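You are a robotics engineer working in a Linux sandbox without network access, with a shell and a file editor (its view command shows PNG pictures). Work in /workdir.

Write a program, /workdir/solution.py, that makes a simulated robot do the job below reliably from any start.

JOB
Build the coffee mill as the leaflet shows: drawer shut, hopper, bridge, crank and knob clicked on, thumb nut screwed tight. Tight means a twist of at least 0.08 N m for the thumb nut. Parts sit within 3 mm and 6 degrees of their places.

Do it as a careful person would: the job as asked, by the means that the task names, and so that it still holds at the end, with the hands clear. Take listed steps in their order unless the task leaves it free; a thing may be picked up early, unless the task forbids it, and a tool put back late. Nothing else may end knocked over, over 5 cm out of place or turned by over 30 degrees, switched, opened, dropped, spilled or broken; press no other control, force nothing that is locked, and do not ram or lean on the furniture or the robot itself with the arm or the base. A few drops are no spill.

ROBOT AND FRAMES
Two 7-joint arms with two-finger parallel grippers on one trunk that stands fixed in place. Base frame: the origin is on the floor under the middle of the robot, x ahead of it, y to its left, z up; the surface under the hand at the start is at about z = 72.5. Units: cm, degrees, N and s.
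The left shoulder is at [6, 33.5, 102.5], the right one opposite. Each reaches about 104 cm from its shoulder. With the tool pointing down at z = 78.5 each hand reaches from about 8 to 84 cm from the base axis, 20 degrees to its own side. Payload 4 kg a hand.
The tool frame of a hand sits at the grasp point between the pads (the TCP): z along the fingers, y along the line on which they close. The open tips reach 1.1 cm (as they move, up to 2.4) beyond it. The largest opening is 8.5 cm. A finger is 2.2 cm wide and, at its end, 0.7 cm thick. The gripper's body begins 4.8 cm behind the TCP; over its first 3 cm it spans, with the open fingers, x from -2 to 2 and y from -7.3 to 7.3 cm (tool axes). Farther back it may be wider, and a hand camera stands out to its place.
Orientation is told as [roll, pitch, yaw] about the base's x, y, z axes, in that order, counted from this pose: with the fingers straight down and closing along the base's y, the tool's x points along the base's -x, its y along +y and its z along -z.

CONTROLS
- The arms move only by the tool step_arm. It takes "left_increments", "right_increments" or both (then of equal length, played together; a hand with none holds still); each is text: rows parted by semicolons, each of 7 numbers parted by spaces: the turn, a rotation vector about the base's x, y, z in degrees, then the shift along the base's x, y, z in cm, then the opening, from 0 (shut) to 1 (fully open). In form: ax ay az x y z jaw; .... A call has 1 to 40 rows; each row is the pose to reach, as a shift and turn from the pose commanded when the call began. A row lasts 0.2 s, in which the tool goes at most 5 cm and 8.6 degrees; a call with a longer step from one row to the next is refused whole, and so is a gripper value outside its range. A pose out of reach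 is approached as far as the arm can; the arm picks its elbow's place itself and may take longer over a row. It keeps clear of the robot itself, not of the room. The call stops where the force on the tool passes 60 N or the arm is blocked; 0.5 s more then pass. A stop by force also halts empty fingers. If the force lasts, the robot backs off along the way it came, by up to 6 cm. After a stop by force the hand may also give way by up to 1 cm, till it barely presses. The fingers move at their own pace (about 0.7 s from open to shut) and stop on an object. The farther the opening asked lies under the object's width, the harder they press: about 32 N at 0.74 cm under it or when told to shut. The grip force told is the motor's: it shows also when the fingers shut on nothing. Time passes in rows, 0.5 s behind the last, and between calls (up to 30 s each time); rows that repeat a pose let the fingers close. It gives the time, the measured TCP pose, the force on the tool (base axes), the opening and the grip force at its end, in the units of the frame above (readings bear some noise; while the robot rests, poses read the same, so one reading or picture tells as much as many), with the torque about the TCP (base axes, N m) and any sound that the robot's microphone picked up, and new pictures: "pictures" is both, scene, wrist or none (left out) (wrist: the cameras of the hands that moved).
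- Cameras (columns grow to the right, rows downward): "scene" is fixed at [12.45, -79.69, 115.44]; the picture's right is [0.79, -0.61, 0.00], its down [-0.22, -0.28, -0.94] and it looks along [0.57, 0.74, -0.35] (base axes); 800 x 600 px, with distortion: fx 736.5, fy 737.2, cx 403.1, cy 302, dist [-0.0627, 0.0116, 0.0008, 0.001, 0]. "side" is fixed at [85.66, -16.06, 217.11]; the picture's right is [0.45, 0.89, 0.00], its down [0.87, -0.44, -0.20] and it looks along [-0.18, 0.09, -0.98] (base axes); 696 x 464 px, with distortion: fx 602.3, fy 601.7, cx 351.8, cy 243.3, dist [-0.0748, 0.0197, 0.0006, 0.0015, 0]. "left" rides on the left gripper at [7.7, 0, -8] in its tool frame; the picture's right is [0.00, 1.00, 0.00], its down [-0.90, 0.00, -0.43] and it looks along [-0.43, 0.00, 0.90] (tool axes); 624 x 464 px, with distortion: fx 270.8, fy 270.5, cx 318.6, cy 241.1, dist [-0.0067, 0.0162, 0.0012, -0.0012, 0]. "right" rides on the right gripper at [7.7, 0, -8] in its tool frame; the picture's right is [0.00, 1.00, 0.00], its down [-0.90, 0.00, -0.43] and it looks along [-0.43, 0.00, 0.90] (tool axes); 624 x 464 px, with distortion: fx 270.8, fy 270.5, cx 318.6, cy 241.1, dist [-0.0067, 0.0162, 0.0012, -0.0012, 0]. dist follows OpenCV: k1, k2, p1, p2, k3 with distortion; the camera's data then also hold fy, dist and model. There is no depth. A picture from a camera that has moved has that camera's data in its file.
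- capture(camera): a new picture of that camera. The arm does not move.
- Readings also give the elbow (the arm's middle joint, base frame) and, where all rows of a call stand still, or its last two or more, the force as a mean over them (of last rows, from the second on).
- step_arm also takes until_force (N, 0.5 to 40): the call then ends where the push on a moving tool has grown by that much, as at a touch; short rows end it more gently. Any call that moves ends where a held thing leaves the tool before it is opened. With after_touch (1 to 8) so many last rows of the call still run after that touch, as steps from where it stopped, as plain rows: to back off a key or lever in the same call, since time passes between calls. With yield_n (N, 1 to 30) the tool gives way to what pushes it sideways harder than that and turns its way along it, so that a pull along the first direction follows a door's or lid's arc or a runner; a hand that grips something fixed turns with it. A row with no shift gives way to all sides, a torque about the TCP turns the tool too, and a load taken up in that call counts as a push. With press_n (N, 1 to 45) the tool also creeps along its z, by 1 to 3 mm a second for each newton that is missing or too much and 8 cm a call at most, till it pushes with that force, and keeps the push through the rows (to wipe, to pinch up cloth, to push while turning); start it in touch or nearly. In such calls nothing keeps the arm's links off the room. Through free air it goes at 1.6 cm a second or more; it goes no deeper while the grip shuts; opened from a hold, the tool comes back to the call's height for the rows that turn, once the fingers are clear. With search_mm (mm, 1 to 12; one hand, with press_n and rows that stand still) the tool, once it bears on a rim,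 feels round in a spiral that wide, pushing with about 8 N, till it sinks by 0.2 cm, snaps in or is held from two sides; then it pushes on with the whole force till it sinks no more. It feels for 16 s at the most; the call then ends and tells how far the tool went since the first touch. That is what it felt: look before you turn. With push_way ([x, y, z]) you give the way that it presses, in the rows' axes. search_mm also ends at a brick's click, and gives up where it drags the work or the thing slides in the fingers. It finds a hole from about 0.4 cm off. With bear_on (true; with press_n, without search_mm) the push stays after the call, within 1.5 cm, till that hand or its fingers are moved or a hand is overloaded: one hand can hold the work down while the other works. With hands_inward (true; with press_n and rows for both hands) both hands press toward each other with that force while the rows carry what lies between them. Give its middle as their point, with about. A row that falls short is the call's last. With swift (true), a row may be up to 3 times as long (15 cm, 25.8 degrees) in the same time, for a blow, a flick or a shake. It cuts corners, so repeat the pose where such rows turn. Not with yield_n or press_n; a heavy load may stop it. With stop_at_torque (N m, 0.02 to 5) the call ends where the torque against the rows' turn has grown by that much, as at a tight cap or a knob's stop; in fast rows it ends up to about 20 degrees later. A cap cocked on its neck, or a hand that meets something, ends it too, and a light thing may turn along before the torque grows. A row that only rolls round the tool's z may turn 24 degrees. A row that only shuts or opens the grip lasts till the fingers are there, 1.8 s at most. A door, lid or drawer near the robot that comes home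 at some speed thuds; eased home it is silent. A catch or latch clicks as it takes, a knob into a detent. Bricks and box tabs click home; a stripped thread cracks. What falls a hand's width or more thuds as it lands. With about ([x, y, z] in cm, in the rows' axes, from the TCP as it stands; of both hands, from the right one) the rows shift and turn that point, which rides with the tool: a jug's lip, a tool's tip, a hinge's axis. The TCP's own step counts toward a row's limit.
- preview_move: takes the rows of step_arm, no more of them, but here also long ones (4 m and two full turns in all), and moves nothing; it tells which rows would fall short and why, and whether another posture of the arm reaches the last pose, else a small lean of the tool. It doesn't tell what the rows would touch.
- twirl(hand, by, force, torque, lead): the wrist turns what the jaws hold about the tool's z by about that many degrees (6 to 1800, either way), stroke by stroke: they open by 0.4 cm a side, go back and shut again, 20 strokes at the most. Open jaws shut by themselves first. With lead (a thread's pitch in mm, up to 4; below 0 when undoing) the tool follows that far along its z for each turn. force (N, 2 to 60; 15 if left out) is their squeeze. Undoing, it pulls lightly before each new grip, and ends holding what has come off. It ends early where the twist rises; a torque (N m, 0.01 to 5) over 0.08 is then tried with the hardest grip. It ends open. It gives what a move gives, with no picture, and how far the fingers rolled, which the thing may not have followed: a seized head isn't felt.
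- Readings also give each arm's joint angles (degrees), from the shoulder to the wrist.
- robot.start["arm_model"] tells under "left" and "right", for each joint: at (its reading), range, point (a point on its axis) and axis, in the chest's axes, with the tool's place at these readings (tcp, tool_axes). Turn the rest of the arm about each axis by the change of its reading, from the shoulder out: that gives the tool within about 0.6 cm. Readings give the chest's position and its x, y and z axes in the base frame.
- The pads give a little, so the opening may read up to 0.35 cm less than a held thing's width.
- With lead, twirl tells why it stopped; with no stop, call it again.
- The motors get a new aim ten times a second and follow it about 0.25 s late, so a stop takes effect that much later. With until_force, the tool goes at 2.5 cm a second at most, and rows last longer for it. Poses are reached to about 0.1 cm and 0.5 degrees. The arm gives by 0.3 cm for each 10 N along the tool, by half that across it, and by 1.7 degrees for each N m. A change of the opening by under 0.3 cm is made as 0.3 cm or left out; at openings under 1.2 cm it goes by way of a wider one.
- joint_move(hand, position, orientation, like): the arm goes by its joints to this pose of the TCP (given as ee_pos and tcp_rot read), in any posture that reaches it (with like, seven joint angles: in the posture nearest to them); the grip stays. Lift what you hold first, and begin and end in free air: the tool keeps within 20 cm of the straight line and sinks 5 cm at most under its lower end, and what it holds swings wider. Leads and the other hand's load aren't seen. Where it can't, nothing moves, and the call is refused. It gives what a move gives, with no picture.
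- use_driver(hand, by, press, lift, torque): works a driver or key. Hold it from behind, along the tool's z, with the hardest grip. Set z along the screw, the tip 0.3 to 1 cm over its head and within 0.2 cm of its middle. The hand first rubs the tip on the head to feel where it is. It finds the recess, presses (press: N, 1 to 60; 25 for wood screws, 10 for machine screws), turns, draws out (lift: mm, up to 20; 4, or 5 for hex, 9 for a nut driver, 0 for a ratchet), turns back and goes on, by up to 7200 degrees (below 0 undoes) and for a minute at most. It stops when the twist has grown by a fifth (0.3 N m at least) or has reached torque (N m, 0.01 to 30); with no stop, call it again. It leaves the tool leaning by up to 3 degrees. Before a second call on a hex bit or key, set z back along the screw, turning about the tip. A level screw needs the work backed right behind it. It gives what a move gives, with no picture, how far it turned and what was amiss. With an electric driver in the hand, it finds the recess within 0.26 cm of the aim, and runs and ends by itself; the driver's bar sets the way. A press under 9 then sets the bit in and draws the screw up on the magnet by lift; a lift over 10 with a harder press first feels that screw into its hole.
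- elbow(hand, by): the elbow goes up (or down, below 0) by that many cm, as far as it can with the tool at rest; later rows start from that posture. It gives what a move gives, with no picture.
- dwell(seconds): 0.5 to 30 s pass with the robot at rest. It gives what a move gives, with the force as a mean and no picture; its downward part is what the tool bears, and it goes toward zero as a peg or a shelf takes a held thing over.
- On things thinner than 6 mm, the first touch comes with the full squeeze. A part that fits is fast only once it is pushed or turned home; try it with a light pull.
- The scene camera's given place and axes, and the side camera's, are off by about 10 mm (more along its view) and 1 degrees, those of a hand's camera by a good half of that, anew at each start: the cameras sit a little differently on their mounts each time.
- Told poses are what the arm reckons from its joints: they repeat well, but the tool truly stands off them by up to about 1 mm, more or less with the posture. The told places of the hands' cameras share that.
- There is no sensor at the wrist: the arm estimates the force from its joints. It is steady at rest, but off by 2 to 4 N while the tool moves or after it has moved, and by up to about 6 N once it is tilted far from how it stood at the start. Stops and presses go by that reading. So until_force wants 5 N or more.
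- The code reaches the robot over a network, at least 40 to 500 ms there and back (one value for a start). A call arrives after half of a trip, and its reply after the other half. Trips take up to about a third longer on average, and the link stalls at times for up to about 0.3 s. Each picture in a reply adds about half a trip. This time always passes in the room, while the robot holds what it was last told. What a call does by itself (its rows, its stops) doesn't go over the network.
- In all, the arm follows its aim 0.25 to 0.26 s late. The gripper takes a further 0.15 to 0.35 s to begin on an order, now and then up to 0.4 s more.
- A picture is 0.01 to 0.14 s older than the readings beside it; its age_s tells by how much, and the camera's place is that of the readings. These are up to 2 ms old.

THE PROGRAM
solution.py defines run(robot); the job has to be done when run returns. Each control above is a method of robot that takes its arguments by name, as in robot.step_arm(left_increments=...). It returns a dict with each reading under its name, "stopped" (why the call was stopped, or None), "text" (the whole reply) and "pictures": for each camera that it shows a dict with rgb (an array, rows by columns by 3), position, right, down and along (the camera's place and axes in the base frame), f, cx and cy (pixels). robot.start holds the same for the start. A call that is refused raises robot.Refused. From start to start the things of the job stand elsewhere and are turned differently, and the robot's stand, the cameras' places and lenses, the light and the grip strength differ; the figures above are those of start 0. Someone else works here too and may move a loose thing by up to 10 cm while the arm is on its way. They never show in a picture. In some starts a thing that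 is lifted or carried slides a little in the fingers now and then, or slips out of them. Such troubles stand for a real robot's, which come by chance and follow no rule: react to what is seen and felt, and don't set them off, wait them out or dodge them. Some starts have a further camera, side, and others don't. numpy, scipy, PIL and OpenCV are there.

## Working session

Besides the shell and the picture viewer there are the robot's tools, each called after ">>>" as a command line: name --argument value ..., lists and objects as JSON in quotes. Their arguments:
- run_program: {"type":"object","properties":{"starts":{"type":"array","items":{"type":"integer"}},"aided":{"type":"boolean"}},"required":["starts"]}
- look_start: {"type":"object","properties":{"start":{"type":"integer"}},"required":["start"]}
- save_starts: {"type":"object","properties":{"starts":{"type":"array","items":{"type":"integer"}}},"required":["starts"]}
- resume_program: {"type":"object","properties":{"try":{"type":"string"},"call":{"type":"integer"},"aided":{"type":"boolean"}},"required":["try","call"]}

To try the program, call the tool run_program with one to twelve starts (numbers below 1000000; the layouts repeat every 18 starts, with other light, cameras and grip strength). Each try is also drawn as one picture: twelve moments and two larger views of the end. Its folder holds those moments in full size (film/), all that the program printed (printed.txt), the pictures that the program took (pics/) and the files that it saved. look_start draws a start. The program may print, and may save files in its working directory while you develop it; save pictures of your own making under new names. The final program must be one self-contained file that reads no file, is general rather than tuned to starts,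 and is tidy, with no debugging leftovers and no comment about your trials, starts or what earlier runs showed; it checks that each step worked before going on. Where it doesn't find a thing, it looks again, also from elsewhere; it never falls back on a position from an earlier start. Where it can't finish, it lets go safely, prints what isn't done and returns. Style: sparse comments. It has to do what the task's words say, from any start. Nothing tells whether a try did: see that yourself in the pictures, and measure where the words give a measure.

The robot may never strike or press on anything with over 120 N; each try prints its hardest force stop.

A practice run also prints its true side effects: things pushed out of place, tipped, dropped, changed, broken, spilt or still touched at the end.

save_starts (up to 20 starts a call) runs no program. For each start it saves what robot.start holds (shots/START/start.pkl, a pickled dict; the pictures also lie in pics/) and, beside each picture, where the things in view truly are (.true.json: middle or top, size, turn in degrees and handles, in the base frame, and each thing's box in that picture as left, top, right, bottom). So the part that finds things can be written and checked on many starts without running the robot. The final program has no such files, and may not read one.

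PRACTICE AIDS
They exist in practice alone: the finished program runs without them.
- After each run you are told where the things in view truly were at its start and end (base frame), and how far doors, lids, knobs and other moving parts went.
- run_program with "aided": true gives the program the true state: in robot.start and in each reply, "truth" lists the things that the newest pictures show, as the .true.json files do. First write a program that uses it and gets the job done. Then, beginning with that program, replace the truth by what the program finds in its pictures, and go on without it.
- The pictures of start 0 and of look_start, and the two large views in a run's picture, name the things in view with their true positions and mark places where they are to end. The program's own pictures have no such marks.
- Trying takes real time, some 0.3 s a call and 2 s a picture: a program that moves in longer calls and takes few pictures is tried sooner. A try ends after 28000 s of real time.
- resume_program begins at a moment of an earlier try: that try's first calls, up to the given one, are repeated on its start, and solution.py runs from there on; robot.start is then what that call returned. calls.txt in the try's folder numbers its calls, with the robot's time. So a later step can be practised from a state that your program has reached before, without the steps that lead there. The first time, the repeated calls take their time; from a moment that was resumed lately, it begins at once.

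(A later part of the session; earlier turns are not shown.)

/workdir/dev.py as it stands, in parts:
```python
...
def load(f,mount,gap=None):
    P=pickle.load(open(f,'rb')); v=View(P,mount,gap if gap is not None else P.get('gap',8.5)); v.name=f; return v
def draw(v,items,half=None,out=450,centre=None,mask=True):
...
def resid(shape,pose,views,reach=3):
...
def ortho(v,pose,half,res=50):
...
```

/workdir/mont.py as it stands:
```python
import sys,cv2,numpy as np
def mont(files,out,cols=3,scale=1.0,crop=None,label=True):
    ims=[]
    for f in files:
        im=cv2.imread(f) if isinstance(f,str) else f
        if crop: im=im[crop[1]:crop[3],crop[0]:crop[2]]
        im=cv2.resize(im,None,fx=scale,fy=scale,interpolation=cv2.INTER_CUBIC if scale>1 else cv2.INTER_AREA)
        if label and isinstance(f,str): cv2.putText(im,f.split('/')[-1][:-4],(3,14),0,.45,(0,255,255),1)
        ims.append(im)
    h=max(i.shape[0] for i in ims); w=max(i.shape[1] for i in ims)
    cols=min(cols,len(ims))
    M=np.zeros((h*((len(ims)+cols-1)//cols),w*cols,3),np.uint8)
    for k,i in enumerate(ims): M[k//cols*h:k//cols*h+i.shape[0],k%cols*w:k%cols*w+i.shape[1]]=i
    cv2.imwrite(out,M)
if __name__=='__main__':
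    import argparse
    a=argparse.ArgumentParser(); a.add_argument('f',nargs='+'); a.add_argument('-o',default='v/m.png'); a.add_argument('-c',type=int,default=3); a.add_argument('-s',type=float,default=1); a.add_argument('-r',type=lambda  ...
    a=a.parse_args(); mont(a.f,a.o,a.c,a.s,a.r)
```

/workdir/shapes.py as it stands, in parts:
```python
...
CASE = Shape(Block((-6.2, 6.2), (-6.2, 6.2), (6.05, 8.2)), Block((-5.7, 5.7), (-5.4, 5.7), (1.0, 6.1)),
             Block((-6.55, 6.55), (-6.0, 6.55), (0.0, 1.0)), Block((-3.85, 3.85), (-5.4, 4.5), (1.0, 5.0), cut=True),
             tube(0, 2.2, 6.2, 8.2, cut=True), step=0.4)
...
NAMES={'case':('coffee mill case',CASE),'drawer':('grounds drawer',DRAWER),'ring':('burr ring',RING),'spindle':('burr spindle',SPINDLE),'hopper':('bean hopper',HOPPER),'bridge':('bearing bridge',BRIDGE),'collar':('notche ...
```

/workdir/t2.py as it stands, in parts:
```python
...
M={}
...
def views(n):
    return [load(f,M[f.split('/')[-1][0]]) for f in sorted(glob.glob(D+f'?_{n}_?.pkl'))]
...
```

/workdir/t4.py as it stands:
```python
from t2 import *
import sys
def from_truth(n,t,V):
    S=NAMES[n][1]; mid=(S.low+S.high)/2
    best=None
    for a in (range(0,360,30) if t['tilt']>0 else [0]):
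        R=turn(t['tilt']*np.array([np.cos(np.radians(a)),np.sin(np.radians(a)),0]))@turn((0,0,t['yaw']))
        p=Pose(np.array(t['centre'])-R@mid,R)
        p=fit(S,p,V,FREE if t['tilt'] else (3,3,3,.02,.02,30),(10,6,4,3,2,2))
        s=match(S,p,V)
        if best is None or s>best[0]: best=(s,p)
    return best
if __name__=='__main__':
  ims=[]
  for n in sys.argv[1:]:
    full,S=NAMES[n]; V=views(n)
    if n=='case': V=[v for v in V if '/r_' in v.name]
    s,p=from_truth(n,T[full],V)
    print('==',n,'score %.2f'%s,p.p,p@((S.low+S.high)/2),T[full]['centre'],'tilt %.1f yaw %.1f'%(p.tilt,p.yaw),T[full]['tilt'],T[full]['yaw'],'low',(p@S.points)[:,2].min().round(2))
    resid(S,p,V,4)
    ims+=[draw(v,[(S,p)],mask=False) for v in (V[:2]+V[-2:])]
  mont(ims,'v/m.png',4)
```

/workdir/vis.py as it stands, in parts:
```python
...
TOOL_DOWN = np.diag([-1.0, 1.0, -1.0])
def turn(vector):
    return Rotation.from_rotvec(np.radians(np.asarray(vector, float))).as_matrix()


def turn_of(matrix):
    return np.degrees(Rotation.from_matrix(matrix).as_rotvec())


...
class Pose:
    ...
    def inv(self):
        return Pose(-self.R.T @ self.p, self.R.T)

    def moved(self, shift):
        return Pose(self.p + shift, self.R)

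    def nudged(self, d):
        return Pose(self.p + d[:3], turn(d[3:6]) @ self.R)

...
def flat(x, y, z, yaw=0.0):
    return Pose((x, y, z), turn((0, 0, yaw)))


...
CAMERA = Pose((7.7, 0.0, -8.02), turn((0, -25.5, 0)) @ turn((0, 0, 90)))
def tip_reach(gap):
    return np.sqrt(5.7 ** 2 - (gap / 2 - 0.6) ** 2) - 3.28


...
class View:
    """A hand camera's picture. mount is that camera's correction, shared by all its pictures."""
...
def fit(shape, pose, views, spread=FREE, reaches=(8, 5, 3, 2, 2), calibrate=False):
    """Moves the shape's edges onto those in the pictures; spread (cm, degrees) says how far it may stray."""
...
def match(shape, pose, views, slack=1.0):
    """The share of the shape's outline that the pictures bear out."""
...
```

View /workdir/v/m.png

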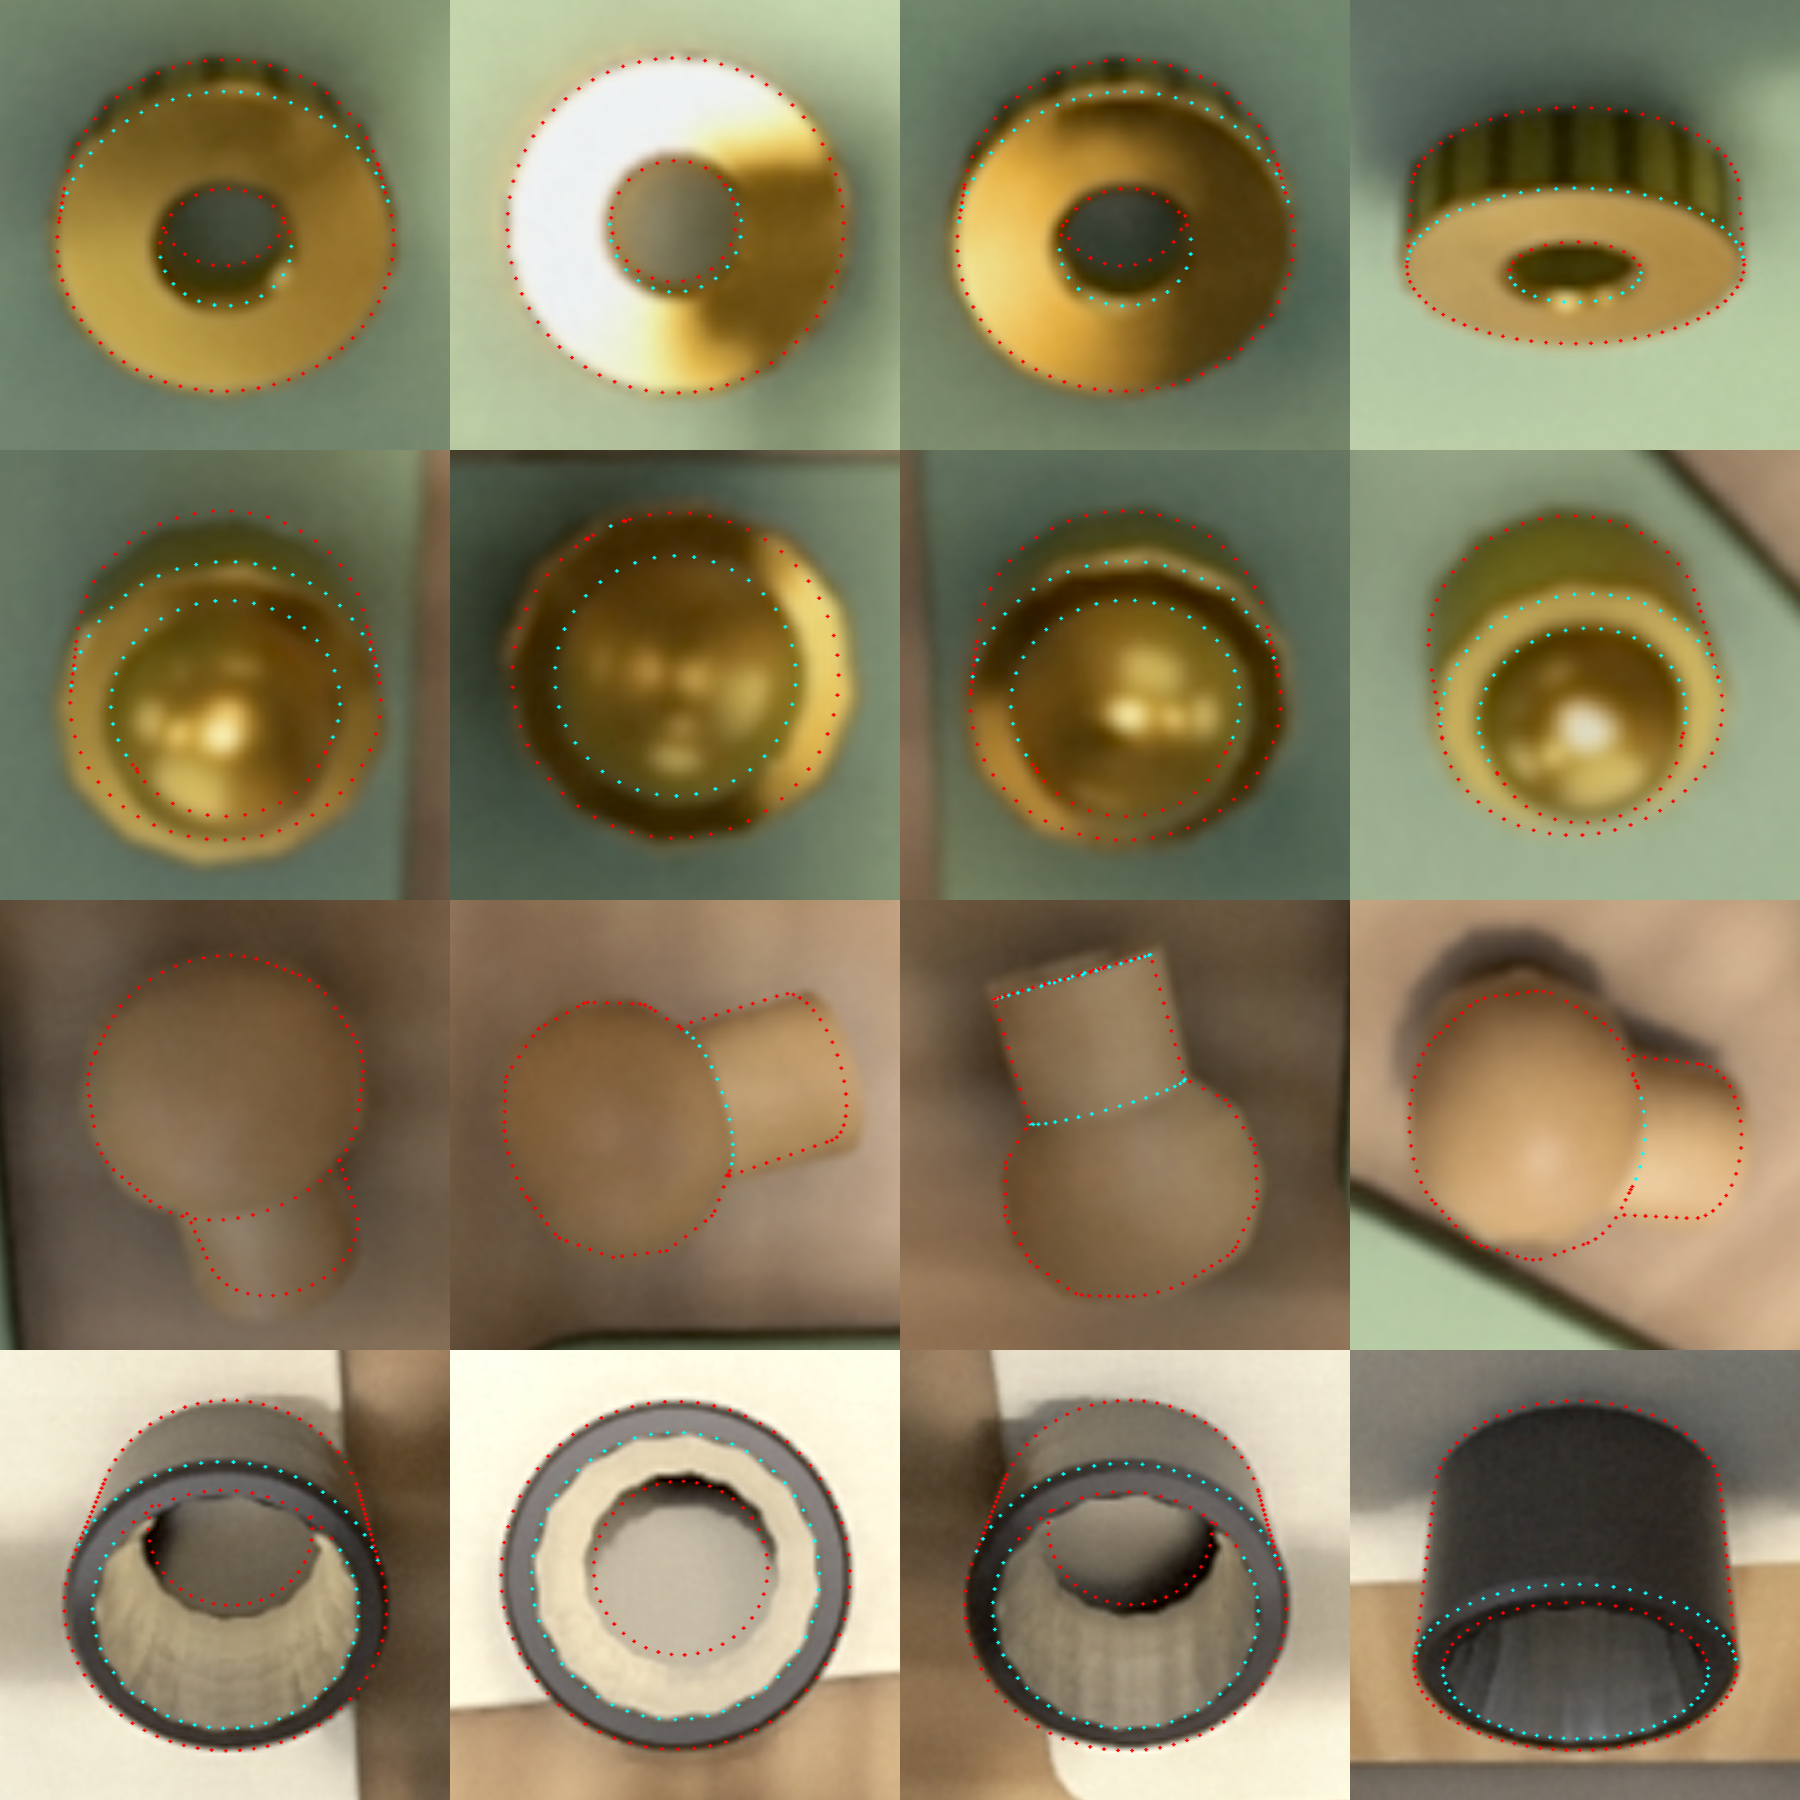

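```bash
cd /workdir; cat > hand.py <<'E'
from vis import *

OPEN = 8.5


def tool_pose(p, yaw, lean=(0, 0, 0)):
    return Pose(p, turn(lean) @ turn((0, 0, yaw)) @ TOOL_DOWN)


class Hand:
    def __init__(self, robot, name):
        self.robot, self.name = robot, name
        self.side = 1 if name == "left" else -1
        self.mount = np.zeros(6)
        self.offset = np.zeros(3)
        self.read(robot.start)
        self.aim, self.jaw = self.at, self.gap

    def read(self, reply):
        rot = Rotation.from_euler("xyz", reply[self.name + "_tcp_rot"], degrees=True).as_matrix()
        self.at = Pose(np.array(reply[self.name + "_ee_pos"]) + self.offset, rot @ TOOL_DOWN)
        self.gap = reply[self.name + "_finger_gap"]
        self.force = np.array(reply[self.name + "_wrist_force"])
        self.joints = np.array(reply[self.name + "_joint angles"])
        self.reply = reply
        return reply

    def play(self, poses, jaw=None, **options):
        self.jaw = self.jaw if jaw is None else jaw
        opening = np.clip(self.jaw / OPEN, 0, 1)
        rows = "; ".join(" ".join(f"{v:.3f}" for v in (*turn_of(p.R @ self.aim.R.T), *(p.p - self.aim.p), opening)) for p in poses)
        reply = self.read(self.robot.step_arm(**{self.name + "_increments": rows}, **options))
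        self.aim = poses[-1]
        if reply["stopped"] or "press_n" in options or "yield_n" in options or np.linalg.norm(self.at.p - self.aim.p) > 0.8:
            self.aim = self.at
        return reply

    def go(self, *targets, jaw=None, speed=4.0, hold=0, **options):
        poses, last = [], self.aim
        for target in targets:
            shift, spin = target.p - last.p, turn_of(target.R @ last.R.T)
            count = int(np.ceil(max(np.linalg.norm(shift) / speed, np.linalg.norm(spin) / min(8, 4 * speed), 1)))
            poses += [last.nudged(np.concatenate([shift, spin]) * k / count) for k in range(1, count + 1)]
            last = target
        poses += [last] * hold
        for k in range(0, len(poses), 40):
            reply = self.play(poses[k:k + 40], jaw, **options)
            if reply["stopped"]:
                break
        return reply

    def grip(self, gap):
        return self.play([self.aim], gap)

    def look(self):
        view = View(self.robot.capture(camera=self.name)["pictures"][self.name], self.mount, self.gap)
        self.offset += 0.3 * (view.tool.p - self.at.p)
        self.aim = self.at = view.tool
        return view

    def facing(self, point, R, distance):
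        """The tool pose with these axes from which the camera sees the point in its middle."""
        return Pose(np.asarray(point) - R @ (CAMERA @ (0, 0, distance)), R)
E
cat > mech.py <<'E'
import sys; sys.path.insert(0,'/workdir')
from hand import *
from shapes import *
import pickle,json,os
np.set_printoptions(precision=2,suppress=True,linewidth=200)
def extra(r):
    std=('t:','left_','right_','chest','left joints','right joints')
    return ' | '.join(l for l in r['text'].split('\n') if not l.startswith(std))
def say(tag,h):
    r=h.reply; print(f"{tag}: t={r['t']} at={h.at.p} aim={h.aim.p} gap={h.gap} grip={r[h.name+'_grip_force']} F={h.force} T={r[h.name+'_ft_torque']} stop={r['stopped']} {extra(r)}")
def shot(h,name):
    r=h.robot.capture(camera=h.name); P=dict(r['pictures'][h.name]); P['gap']=h.gap; P['mount']=h.mount.copy(); P['truth']=r.get('truth')
    pickle.dump(P,open(name+'.pkl','wb')); cv2.imwrite(name+'.png',P['rgb'][:,:,::-1])
    v=View(P,h.mount,h.gap); v.truth={t['name']:t for t in r.get('truth') or []}
    return v
def look(h,name):
    v=shot(h,name); h.offset+=0.3*(v.tool.p-h.at.p); h.aim=h.at=v.tool; return v
def truth(robot,cam='side'):
    return {t['name']:t for t in robot.capture(camera=cam)['truth']}
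def tp(T,n):
    t=T.get(NAMES[n][0]); 
    if t: print('  truth',n,t['centre'],'yaw',t['yaw'],'tilt',t['tilt'],t['foot_top_z'])
def calibrate(h,case):
    V=[]
    top=case@(0,0,8.2)
    for k,(yaw,pitch,d) in enumerate([(0,-20,20),(0,0,16),(90,0,24),(90,22,18),(180,0,16)]):
        R=turn((0,0,h.side*yaw))@turn((0,pitch,0))@TOOL_DOWN
        h.go(h.facing(top,R,d),hold=1); V.append(look(h,f'cal_{h.name[0]}{k}'))
    p=fit(CASE,case,V,(3,3,1,.01,.01,10),(20,14,10,6,4,3,2,2),True)
    print('calib',h.name,h.mount,p.p,p.yaw,match(CASE,p,V)); return p
def from_truth(n,t,V):
    S=NAMES[n][1]; mid=(S.low+S.high)/2
    best=None
    for a in (range(0,360,30) if t['tilt']>0 else [0]):
        R=turn(t['tilt']*np.array([np.cos(np.radians(a)),np.sin(np.radians(a)),0]))@turn((0,0,t['yaw']))
        p=Pose(np.array(t['centre'])-R@mid,R)
        p=fit(S,p,V,(1,1,.1,2,2,2) if t['tilt'] else (1,1,.1,.02,.02,2),(8,6,4,3,2,2))
        s=match(S,p,V)
        if best is None or s>best[0]: best=(s,p)
    print('  fit',n,'%.2f'%best[0],best[1].p,'tilt %.1f yaw %.1f'%(best[1].tilt,best[1].yaw))
    return best[1]
def save(**k): pickle.dump(k,open('/workdir/state.pkl','wb'))
def state(): return pickle.load(open('/workdir/state.pkl','rb'))
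E
cat > solution.py <<'E'
import sys; sys.path.insert(0,'/workdir')
from mech import *
def run(robot):
    L=Hand(robot,'left'); R=Hand(robot,'right')
    T={t['name']:t for t in robot.start['truth']}
    t=T['coffee mill case']; case=flat(*t['centre'][:2],72.5,t['yaw'])
    R.go(tool_pose((40,-40,105),-60))
    cl=calibrate(L,case)
    L.go(tool_pose((45,30,105),90))
    cr=calibrate(R,case)
    save(T=T,ml=L.mount,mr=R.mount,cl=cl,cr=cr,ol=L.offset,orr=R.offset)
    g=cr@Pose((4.05,0,8.2-1.7+tip_reach(4.3)),turn((0,0,-90))@TOOL_DOWN)
    R.go(g.moved((0,0,5)),jaw=6.2); say('above',R)
    R.go(g,speed=1.5,until_force=8); say('down',R)
    R.grip(0); say('grip',R)
    look(R,'hold0')
    robot.dwell(seconds=0.5)
    R.go(R.aim.moved((0,0,2)),speed=0.5,hold=2); say('lift',R)
    tp(truth(robot),'case'); shot(R,'hold1'); robot.capture(camera='scene')
    held=cr.inv()@g
    goal=flat(58,-4,72.5,-90)@held
    R.go(goal.moved((0,0,2)),speed=2,hold=1); say('moved',R)
    tp(truth(robot),'case'); robot.capture(camera='scene')
    R.go(goal,speed=0.5); say('down',R)
    R.grip(6.2); R.go(R.aim.moved((0,0,6)))
    tp(truth(robot),'case')
E
```

```text
(no output)
```

>>> run_program --starts '[27]' --aided true

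```text
start 27: the program ran to its end; ended at 55 s after 38 calls; force stops 0; side effects: none; picture: runs/008_start27/film.png
truly, at the start (base frame, cm): coffee mill case middle [56.7, -8.1, 76.6], turned 13.0 degrees; grounds drawer middle [51.9, 14.8, 75.5], turned -122.0 degrees; burr ring middle [60.3, 29.0, 74.5], turned 34.0 degrees; burr spindle middle [69.7, 8.6, 79.1], turned -103.0 degrees; notched collar middle [61.8, -36.2, 73.7], turned -138.0 degrees; bean hopper middle [70.5, -27.6, 75.3], turned -172.0 degrees; bearing bridge middle [73.7, 18.4, 74.3], turned -146.0 degrees; mill crank middle [70.3, -39.7, 74.4], turned -167.0 degrees; thumb nut middle [41.4, -28.3, 73.4], turned -29.0 degrees; crank knob middle [49.2, -29.3, 74.5], turned -46.0 degrees; cream prep board middle [61.2, 16.2, 73.4], turned -103.0 degrees; green prep board middle [59.7, -31.5, 72.9], turned -77.0 degrees; coffee mill leaflet middle [90.9, 0.0, 85.8], turned -93.0 degrees
truly, at the end (base frame, cm): coffee mill case middle [58.3, -4.1, 76.6], turned -90.0 degrees; grounds drawer middle [51.9, 14.8, 75.5], turned -122.0 degrees; burr ring middle [60.3, 29.0, 74.5], turned 34.0 degrees; burr spindle middle [69.7, 8.6, 79.1], turned -103.0 degrees; notched collar middle [61.8, -36.2, 73.7], turned -138.0 degrees; bean hopper middle [70.5, -27.6, 75.3], turned -172.0 degrees; bearing bridge middle [73.7, 18.4, 74.3], turned -146.0 degrees; mill crank middle [70.3, -39.7, 74.4], turned -167.0 degrees; thumb nut middle [41.4, -28.3, 73.4], turned -29.0 degrees; crank knob middle [49.2, -29.3, 74.5], turned -46.0 degrees; green prep board middle [59.7, -31.5, 72.9], turned -77.0 degrees; cream prep board middle [61.2, 16.2, 73.4], turned -103.0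 degrees; coffee mill leaflet middle [90.9, 0.0, 85.8], turned -93.0 degrees
calib left [ 0.71 -0.59  1.07 -0.4   0.36  0.02] [56.75 -8.31 72.43] 13.413505740875253 0.6026193226047342
calib right [ 0.07  0.16 -1.38 -0.01  0.21 -0.26] [56.84 -8.44 72.36] 13.825378108929833 0.6209125351774181
above: t=39.0 at=[60.74 -7.5  86.09] aim=[60.78 -7.47 86.07] gap=6.24 grip=0.1 F=[-1.  -0.2 -0.4] T=[0.09, -0.23, 0.09] stop=None 
down: t=41.6 at=[60.74 -7.49 81.03] aim=[60.78 -7.47 81.07] gap=6.19 grip=0.0 F=[0.3 1.1 0.2] T=[-0.15, 0.2, 0.16] stop=None 
grip: t=43.5 at=[60.67 -7.51 81.11] aim=[60.78 -7.47 81.07] gap=4.17 grip=34.7 F=[-2.3 -1.2  1.5] T=[-0.02, 0.1, 0.16] stop=None 
lift: t=46.7 at=[60.8  -7.41 83.05] aim=[60.7 -7.5 83.1] gap=4.17 grip=35.0 F=[ 0.8  0.1 -6.5] T=[0.01, -0.06, 0.04] stop=None 
  truth case [56.8, -8.1, 78.5] yaw 13.0 tilt 0 [74.4, 82.7]
moved: t=51.0 at=[58.05 -8.01 83.22] aim=[58.   -8.05 83.21] gap=4.17 grip=34.5 F=[ 1.4  1.3 -6.4] T=[-0.31, 0.21, 0.03] stop=None 
  truth case [58.2, -4.1, 78.7] yaw -90.0 tilt 0 [74.6, 82.8]
down: t=52.8 at=[58.11 -7.98 81.16] aim=[58.   -8.05 81.21] gap=4.17 grip=34.8 F=[ 0.8  1.1 -6.1] T=[-0.43, 0.13, 0.2] stop=None 
  truth case [58.3, -4.1, 76.6] yaw -90.0 tilt 0 [72.5, 80.7]
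```

```bash
cd /workdir; cat >> mech.py <<'E'
def resume(robot):
    L=Hand(robot,'left'); R=Hand(robot,'right'); S=state()
    L.mount[:]=S['ml']; R.mount[:]=S['mr']; L.offset[:]=S['ol']; R.offset[:]=S['orr']
    for h in (L,R): h.read(robot.start); h.aim=h.at
    return L,R,S
def watch(h,point,name,d=20,az=0,down=10):
    # the other hand looks at a point from its own side
    Rm=turn((0,0,az))@turn((-h.side*(90-down),0,0))@turn((0,25.5,0))@TOOL_DOWN
    h.go(h.facing(point,Rm,d),hold=1); return look(h,name)
def survey(h,n,c,d=16,yaws=(0,90)):
    V=[]
    for k,y in enumerate(yaws):
        h.go(h.facing(c,turn((0,0,h.side*y))@TOOL_DOWN,d),hold=1); V.append(look(h,f'{n}_{k}'))
    return V
E
cat > solution.py <<'E'
import sys; sys.path.insert(0,'/workdir')
from mech import *
def run(robot):
    L,R,S=resume(robot); T=S['T']
    R.go(tool_pose((50,-35,105),-60))
    V=survey(L,'case',(58,-4,80.7),17,(0,90)); case=fit(CASE,flat(58,-4,72.5,-90),V,LEVEL); print(case.p,case.yaw)
    V=survey(L,'drawer',T['grounds drawer']['centre'],19,(0,90,170))
    d=from_truth('drawer',T['grounds drawer'],V)
    L.go(tool_pose((48,12,100),0),hold=1); vl=look(L,'tool0')
    watch(R,(45,12,106),'hand0',26)
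    L.go(tool_pose((48,12,100),90),hold=1); vl=look(L,'tool1'); shot(R,'hand1')
    L.grip(0); shot(R,'hand2')
    L.grip(8.5)
    inh=Pose((0,1.6,2.7),turn((0,0,270))@TOOL_DOWN)
    g=d@inh
    L.go(g.moved((0,0,8))); L.go(g,speed=1.5,until_force=8); say('down',L)
    L.grip(0); say('grip',L); v=look(L,'hold0')
    L.go(L.aim.moved((0,0,10)),speed=2,hold=1); say('lift',L); v=look(L,'hold1')
    p=fit(DRAWER,v.tool@inh.inv(),[v],(.3,.3,.3,2,2,2)); print('inhand',(p.inv()@v.tool).p,turn_of((p.inv()@v.tool).R@inh.R.T),match(DRAWER,p,[v]))
    watch(R,p@(0,4,2),'dside',20,down=15)
    R.go(tool_pose((50,-35,105),-60))
    S.update(case=case,inh=inh); save(**S)
E
```

```text
(no output)
```

>>> resume_program --try "008_start27" --call 37 --aided true

```text
start 27: the program ran to its end; ended at 109 s after 30 calls; force stops 0; side effects: mill drawer is still touched; picture: runs/009_start27/film.png
truly, at the start (base frame, cm): coffee mill case middle [56.7, -8.1, 76.6], turned 13.0 degrees; grounds drawer middle [51.9, 14.8, 75.5], turned -122.0 degrees; burr ring middle [60.3, 29.0, 74.5], turned 34.0 degrees; burr spindle middle [69.7, 8.6, 79.1], turned -103.0 degrees; notched collar middle [61.8, -36.2, 73.7], turned -138.0 degrees; bean hopper middle [70.5, -27.6, 75.3], turned -172.0 degrees; bearing bridge middle [73.7, 18.4, 74.3], turned -146.0 degrees; mill crank middle [70.3, -39.7, 74.4], turned -167.0 degrees; thumb nut middle [41.4, -28.3, 73.4], turned -29.0 degrees; crank knob middle [49.2, -29.3, 74.5], turned -46.0 degrees; cream prep board middle [61.2, 16.2, 73.4], turned -103.0 degrees; green prep board middle [59.7, -31.5, 72.9], turned -77.0 degrees; coffee mill leaflet middle [90.9, 0.0, 85.8], turned -93.0 degrees
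truly, at the end (base frame, cm): coffee mill case middle [58.3, -4.1, 76.6], turned -90.0 degrees; grounds drawer middle [51.8, 14.8, 85.5], turned -122.0 degrees; burr ring middle [60.3, 29.0, 74.5], turned 34.0 degrees; burr spindle middle [69.7, 8.6, 79.1], turned -103.0 degrees; notched collar middle [61.8, -36.2, 73.7], turned -138.0 degrees; bean hopper middle [70.5, -27.6, 75.3], turned -172.0 degrees; bearing bridge middle [73.7, 18.4, 74.3], turned -146.0 degrees; mill crank middle [70.3, -39.7, 74.4], turned -167.0 degrees; thumb nut middle [41.4, -28.3, 73.4], turned -29.0 degrees; crank knob middle [49.2, -29.3, 74.5], turned -46.0 degrees; cream prep board middle [61.2, 16.2, 73.4], turned -103.0 degrees; green prep board middle [59.7, -31.5, 72.9], turned -77.0 degrees; yellow beaker middle [68.5, -60.0, 76.9], turned -90.0 degrees; coffee mill leaflet middle [90.9, 0.0, 85.8], turned -93.0 degrees
[58.04 -3.93 72.39] -90.09966541684082
  fit drawer 0.45 [49.14 16.51 73.38] tilt 0.0 yaw -122.1
down: t=99.0 at=[50.54 15.71 75.93] aim=[50.5  15.66 76.08] gap=8.51 grip=0.1 F=[-0.7  0.6  0. ] T=[-0.08, -0.21, -0.08] stop=None 
grip: t=100.7 at=[50.5  15.66 76.02] aim=[50.5  15.66 76.08] gap=7.39 grip=34.1 F=[-1.1  0.7  0.6] T=[-0.16, -0.15, -0.02] stop=None 
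lift: t=102.8 at=[50.49 15.69 86.01] aim=[50.5  15.66 86.03] gap=7.39 grip=34.3 F=[-0.8  0.2 -0.1] T=[0.01, -0.16, 0.01] stop=None 
inhand [0.05 1.46 2.73] [-0.13  0.23 -0.05] 0.44554346641236336
```

```bash
cd /workdir/runs/009_start27; python3 ../../mont.py hand?.png hold1.png dside.png drawer_0.png -o ../../v/m.png; cat calls.txt | tail -3
```

```text
65 105.0 s step_arm
66 105.1 s capture
67 109.4 s step_arm
```

View /workdir/v/m.png

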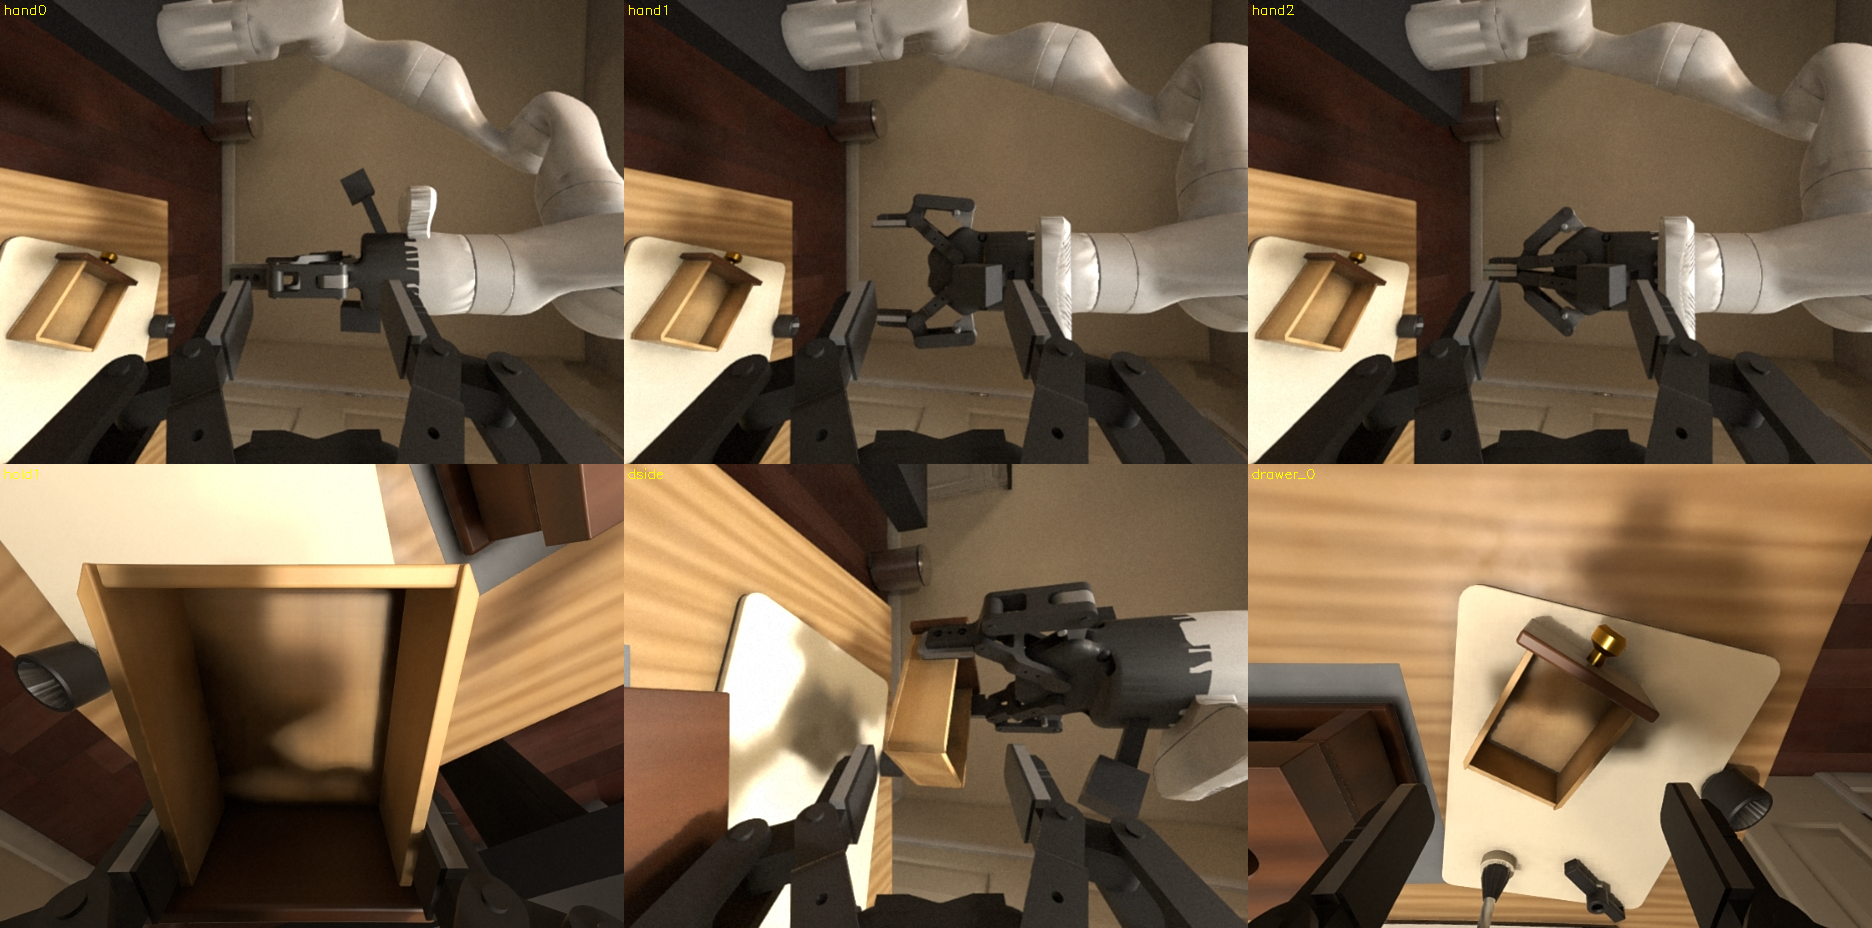

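```bash
cd /workdir; cat >> dev.py <<'E'
def ld(f):
    P=pickle.load(open(f,'rb')); v=View(P,P['mount'],P['gap']); v.name=f; v.truth={t['name']:t for t in P.get('truth') or []}; return v
E
python3 -c "
from dev import *
D='runs/009_start27/'
t0=ld(D+'tool0.pkl').tool; t1=ld(D+'tool1.pkl').tool
a=ortho(ld(D+'hand0.pkl'),t0@Pose((0,0,-8),turn((-90,0,0))),12,30)
b=[ortho(ld(D+f'hand{k}.pkl'),t1@Pose((0,0,-8),turn((0,0,90))@turn((-90,0,0))),12,30) for k in (1,2)]
mont([a]+b,'v/m.png',3)
"
```

```text
(no output)
```

View /workdir/v/m.png

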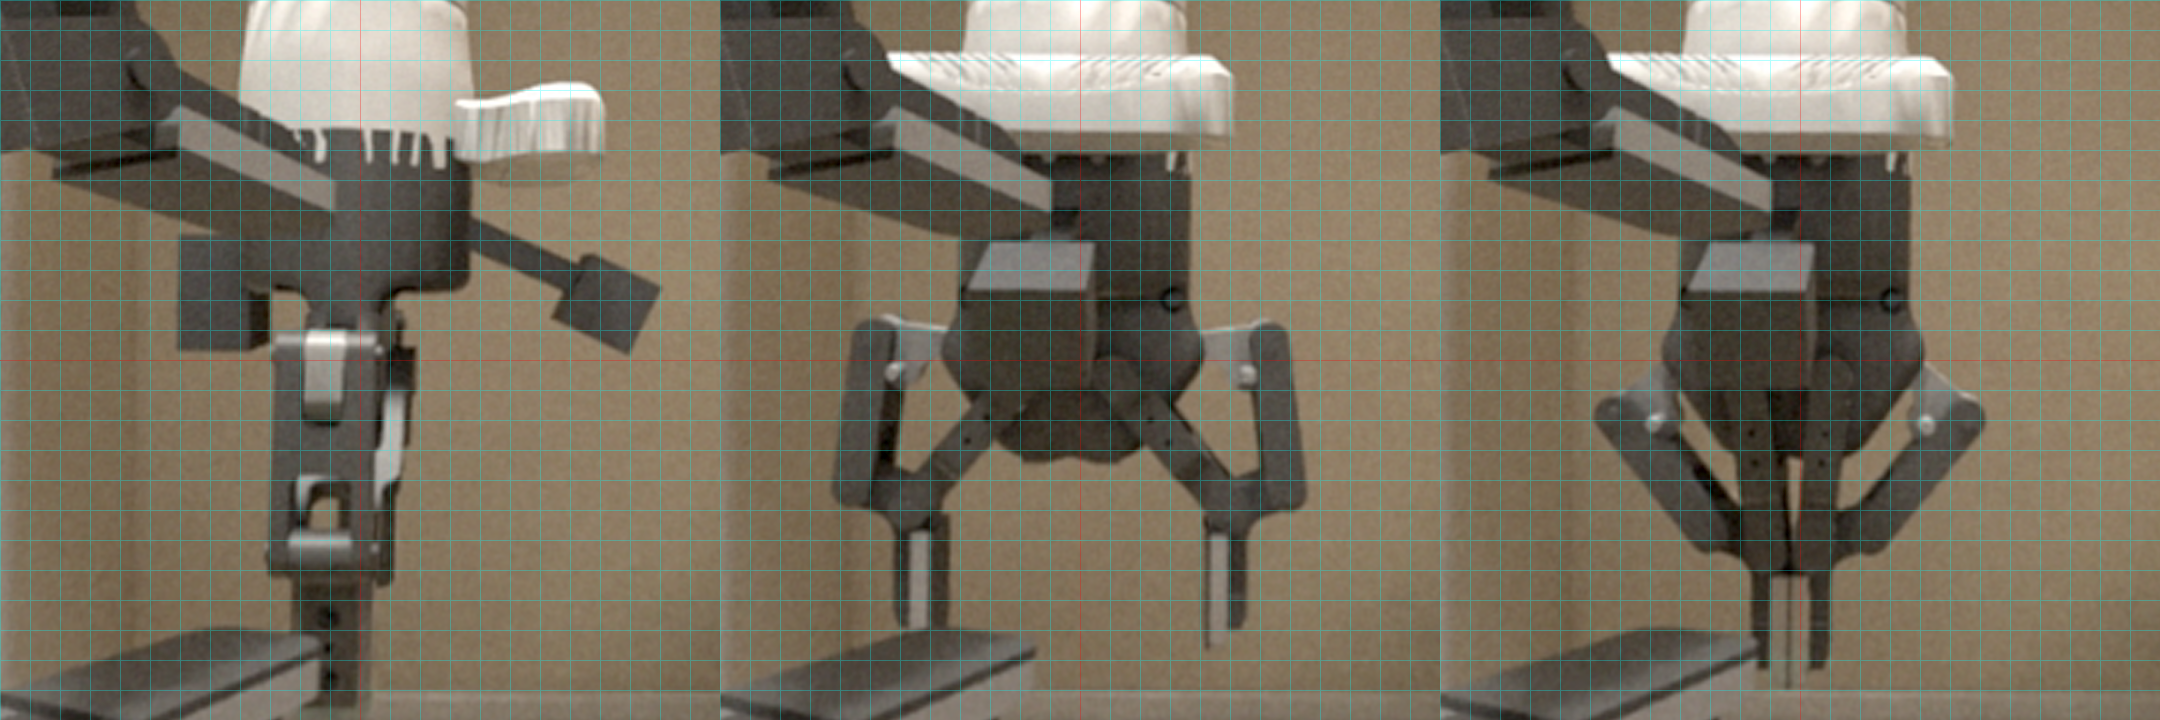

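```bash
cd /workdir; cat > t5.py <<'E'
from t4 import *
S=pickle.load(open('state.pkl','rb'))
D2='runs/009_start27/'
V=[ld(D2+f'drawer_{k}.pkl') for k in range(3)]
s,p=from_truth('drawer',S['T']['grounds drawer'],V); print(s,p.p); resid(DRAWER,p,V,4)
v=ld(D2+'hold1.pkl'); ph=fit(DRAWER,v.tool@S['inh'].inv(),[v],(.3,.3,.3,2,2,2)); w=ld(D2+'dside.pkl')
ims=[draw(x,[(DRAWER,p)],out=600) for x in V]+[draw(v,[(DRAWER,ph)],out=600),draw(w,[(DRAWER,ph)],out=600)]
V=views('case'); V=[v for v in V if '/r_' in v.name]; c=fit(CASE,M['rcase'],V,LEVEL,(2,2)); resid(CASE,c,V,4)
ims+=[draw(V[-1],[(CASE,c)],out=600)]
mont(ims,'v/m.png',3)
E
python3 t5.py
```

```text
0.4490449315498397 [49.144 16.513 73.386]
2 21 clear 0.93 pt [-3.52  9.4   0.  ] move [ 0.     0.033 -0.003] rms 0.13
3 63 clear 0.86 pt [-3.52  9.4   3.5 ] move [ 0.    0.01 -0.03] rms 0.16
5 50 clear 0.84 pt [3.7  1.52 0.  ] move [-0.006 -0.    -0.061] rms 0.25
6 80 clear 0.85 pt [-3.7   0.48  3.5 ] move [ 0.081  0.    -0.008] rms 0.24
7 80 clear 0.75 pt [3.7  0.48 3.5 ] move [0.011 0.    0.13 ] rms 0.21
9 10 clear 0.40 pt [-3.7   9.4   0.18] move [ 0.051 -0.037  0.   ] rms 0.17
11 30 clear 0.83 pt [3.7  9.4  0.18] move [ 0.001 -0.036  0.   ] rms 0.17
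100 36 clear 0.60 pt [-3.13  0.    0.4 ] move [ 0.     0.042 -0.044] rms 0.25
101 38 clear 0.12 pt [-3.13  0.    3.5 ] move [ 0.    -0.011  0.005] rms 0.51
102 36 clear 0.77 pt [-3.13  9.    0.4 ] move [ 0.     0.003 -0.011] rms 0.29
103 57 clear 0.98 pt [-3.13  9.    3.5 ] move [ 0.     0.024 -0.033] rms 0.25
104 74 clear 0.58 pt [-3.3   1.21  0.4 ] move [-0.169 -0.    -0.023] rms 0.23
105 25 clear 0.71 pt [3.3  0.17 0.4 ] move [-0.005 -0.    -0.002] rms 0.14
106 77 clear 0.61 pt [-3.3   0.52  3.5 ] move [-0.001  0.     0.005] rms 0.30
107 78 clear 0.98 pt [3.3  0.17 3.5 ] move [0.018 0.    0.132] rms 0.25
108 18 clear 0.68 pt [-3.3   0.    0.57] move [-0.165 -0.008 -0.   ] rms 0.34
109 19 clear 0.76 pt [-3.3   9.    0.57] move [-0.015 -0.034 -0.   ] rms 0.35
110 10 clear 0.64 pt [3.3  0.   3.33] move [0.036 0.02  0.   ] rms 0.21
200 23 clear 0.23 pt [-4.22 -0.7   0.  ] move [0.    0.012 0.002] rms 0.59
201 75 clear 0.84 pt [-4.22 -0.7   4.4 ] move [-0.    -0.042 -0.028] rms 0.27
203 75 clear 0.69 pt [-4.22  0.    4.4 ] move [-0.    -0.073 -0.083] rms 0.23
208 13 clear 0.89 pt [-4.4  -0.7   0.17] move [-0.064 -0.155 -0.   ] rms 0.15
209 19 clear 0.85 pt [-4.4   0.    2.54] move [-0.137  0.002  0.   ] rms 0.23
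210 26 clear 0.96 pt [ 4.4  -0.7   0.17] move [-0.001 -0.034 -0.   ] rms 0.21
211 21 clear 0.80 pt [4.4  0.   0.17] move [ 0.048 -0.129  0.   ] rms 0.35
304 17 clear 0.35 pt [ 1.  -1.8  2. ] move [ 0.016  0.011 -0.   ] rms 0.54
306 9 clear 0.58 pt [ 1.  -2.5  2. ] move [-0.026  0.014 -0.   ] rms 0.41
308 12 clear 0.53 pt [-0.68 -2.8   1.83] move [0.033 0.092 0.008] rms 0.38
0 93 clear 0.70 pt [-6.   -6.2   6.05] move [ 0.     0.05  -0.032] rms 0.40
1 203 clear 0.87 pt [-6.  -6.2  8.2] move [0.    0.046 0.083] rms 0.29
2 31 clear 0.89 pt [-6.    6.2   6.05] move [ 0.     0.007 -0.001] rms 0.14
3 215 clear 0.93 pt [-6.   6.2  8.2] move [ 0.    -0.015  0.005] rms 0.25
4 62 clear 0.77 pt [-6.2  -6.    6.05] move [-0.013  0.     0.005] rms 0.24
6 211 clear 0.88 pt [-6.2 -6.   8.2] move [0.053 0.    0.11 ] rms 0.27
7 201 clear 0.88 pt [ 6.2 -6.   8.2] move [-0.011  0.     0.02 ] rms 0.18
8 25 clear 0.86 pt [-6.2  -6.2   6.26] move [0.033 0.015 0.   ] rms 0.36
9 15 clear 0.75 pt [-6.2   6.2   6.26] move [ 0.041 -0.041  0.   ] rms 0.37
10 15 clear 0.81 pt [ 6.2  -6.2   6.26] move [-0.069 -0.003 -0.   ] rms 0.24
100 56 clear 0.80 pt [-5.5 -5.4  1. ] move [ 0.    -0.128  0.101] rms 0.31
102 28 clear 0.96 pt [-5.5  5.7  1. ] move [ 0.     0.062 -0.006] rms 0.10
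104 28 clear 0.68 pt [-5.7 -5.2  1. ] move [0.131 0.    0.023] rms 0.16
108 29 clear 0.60 pt [-5.7 -5.4  1.2] move [-0.005 -0.017 -0.   ] rms 0.19
109 9 clear 0.33 pt [-5.7  5.7  1.2] move [ 0.007 -0.004  0.   ] rms 1.26
110 22 clear 0.96 pt [ 5.7 -5.4  1.2] move [-0.027 -0.018 -0.   ] rms 0.32
200 99 clear 0.63 pt [-6.35 -6.    0.  ] move [ 0.     0.053 -0.023] rms 0.35
201 105 clear 0.63 pt [-6.35 -6.    1.  ] move [0.    0.165 0.111] rms 0.30
202 33 clear 0.76 pt [-6.35  6.55  0.  ] move [ 0.    -0.052  0.003] rms 0.20
203 38 clear 0.75 pt [-6.35  6.55  1.  ] move [ 0.    -0.002  0.003] rms 0.20
204 62 clear 0.76 pt [-6.55 -5.8   0.  ] move [-0.041  0.     0.003] rms 0.40
206 74 clear 0.77 pt [-6.55 -5.8   1.  ] move [-0.162 -0.    -0.031] rms 0.32
207 22 clear 0.82 pt [6.55 5.94 1.  ] move [ 0.009  0.    -0.001] rms 0.39
208 10 clear 0.57 pt [-6.55 -6.    0.25] move [0.031 0.026 0.   ] rms 0.65
300 38 clear 0.84 pt [-3.65 -5.4   1.  ] move [ 0.    -0.098  0.067] rms 0.33
301 32 clear 0.81 pt [-3.65 -5.4   5.  ] move [0.    0.092 0.043] rms 0.13
304 22 clear 0.05 pt [-3.85 -5.2   1.  ] move [-0.001  0.     0.   ] rms 1.05
305 21 clear 0.57 pt [ 3.85 -5.2   1.  ] move [0.09  0.    0.008] rms 0.26
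308 20 clear 0.56 pt [-3.85 -5.4   1.2 ] move [-0.109 -0.053 -0.   ] rms 0.22
310 20 clear 0.52 pt [ 3.85 -5.4   1.2 ] move [-0.014  0.001  0.   ] rms 0.45
400 125 clear 0.51 pt [2.2 0.  6.2] move [-0.02  -0.     0.017] rms 0.23
401 245 clear 0.89 pt [2.2 0.  8.2] move [ 0.014  0.    -0.047] rms 0.45
```

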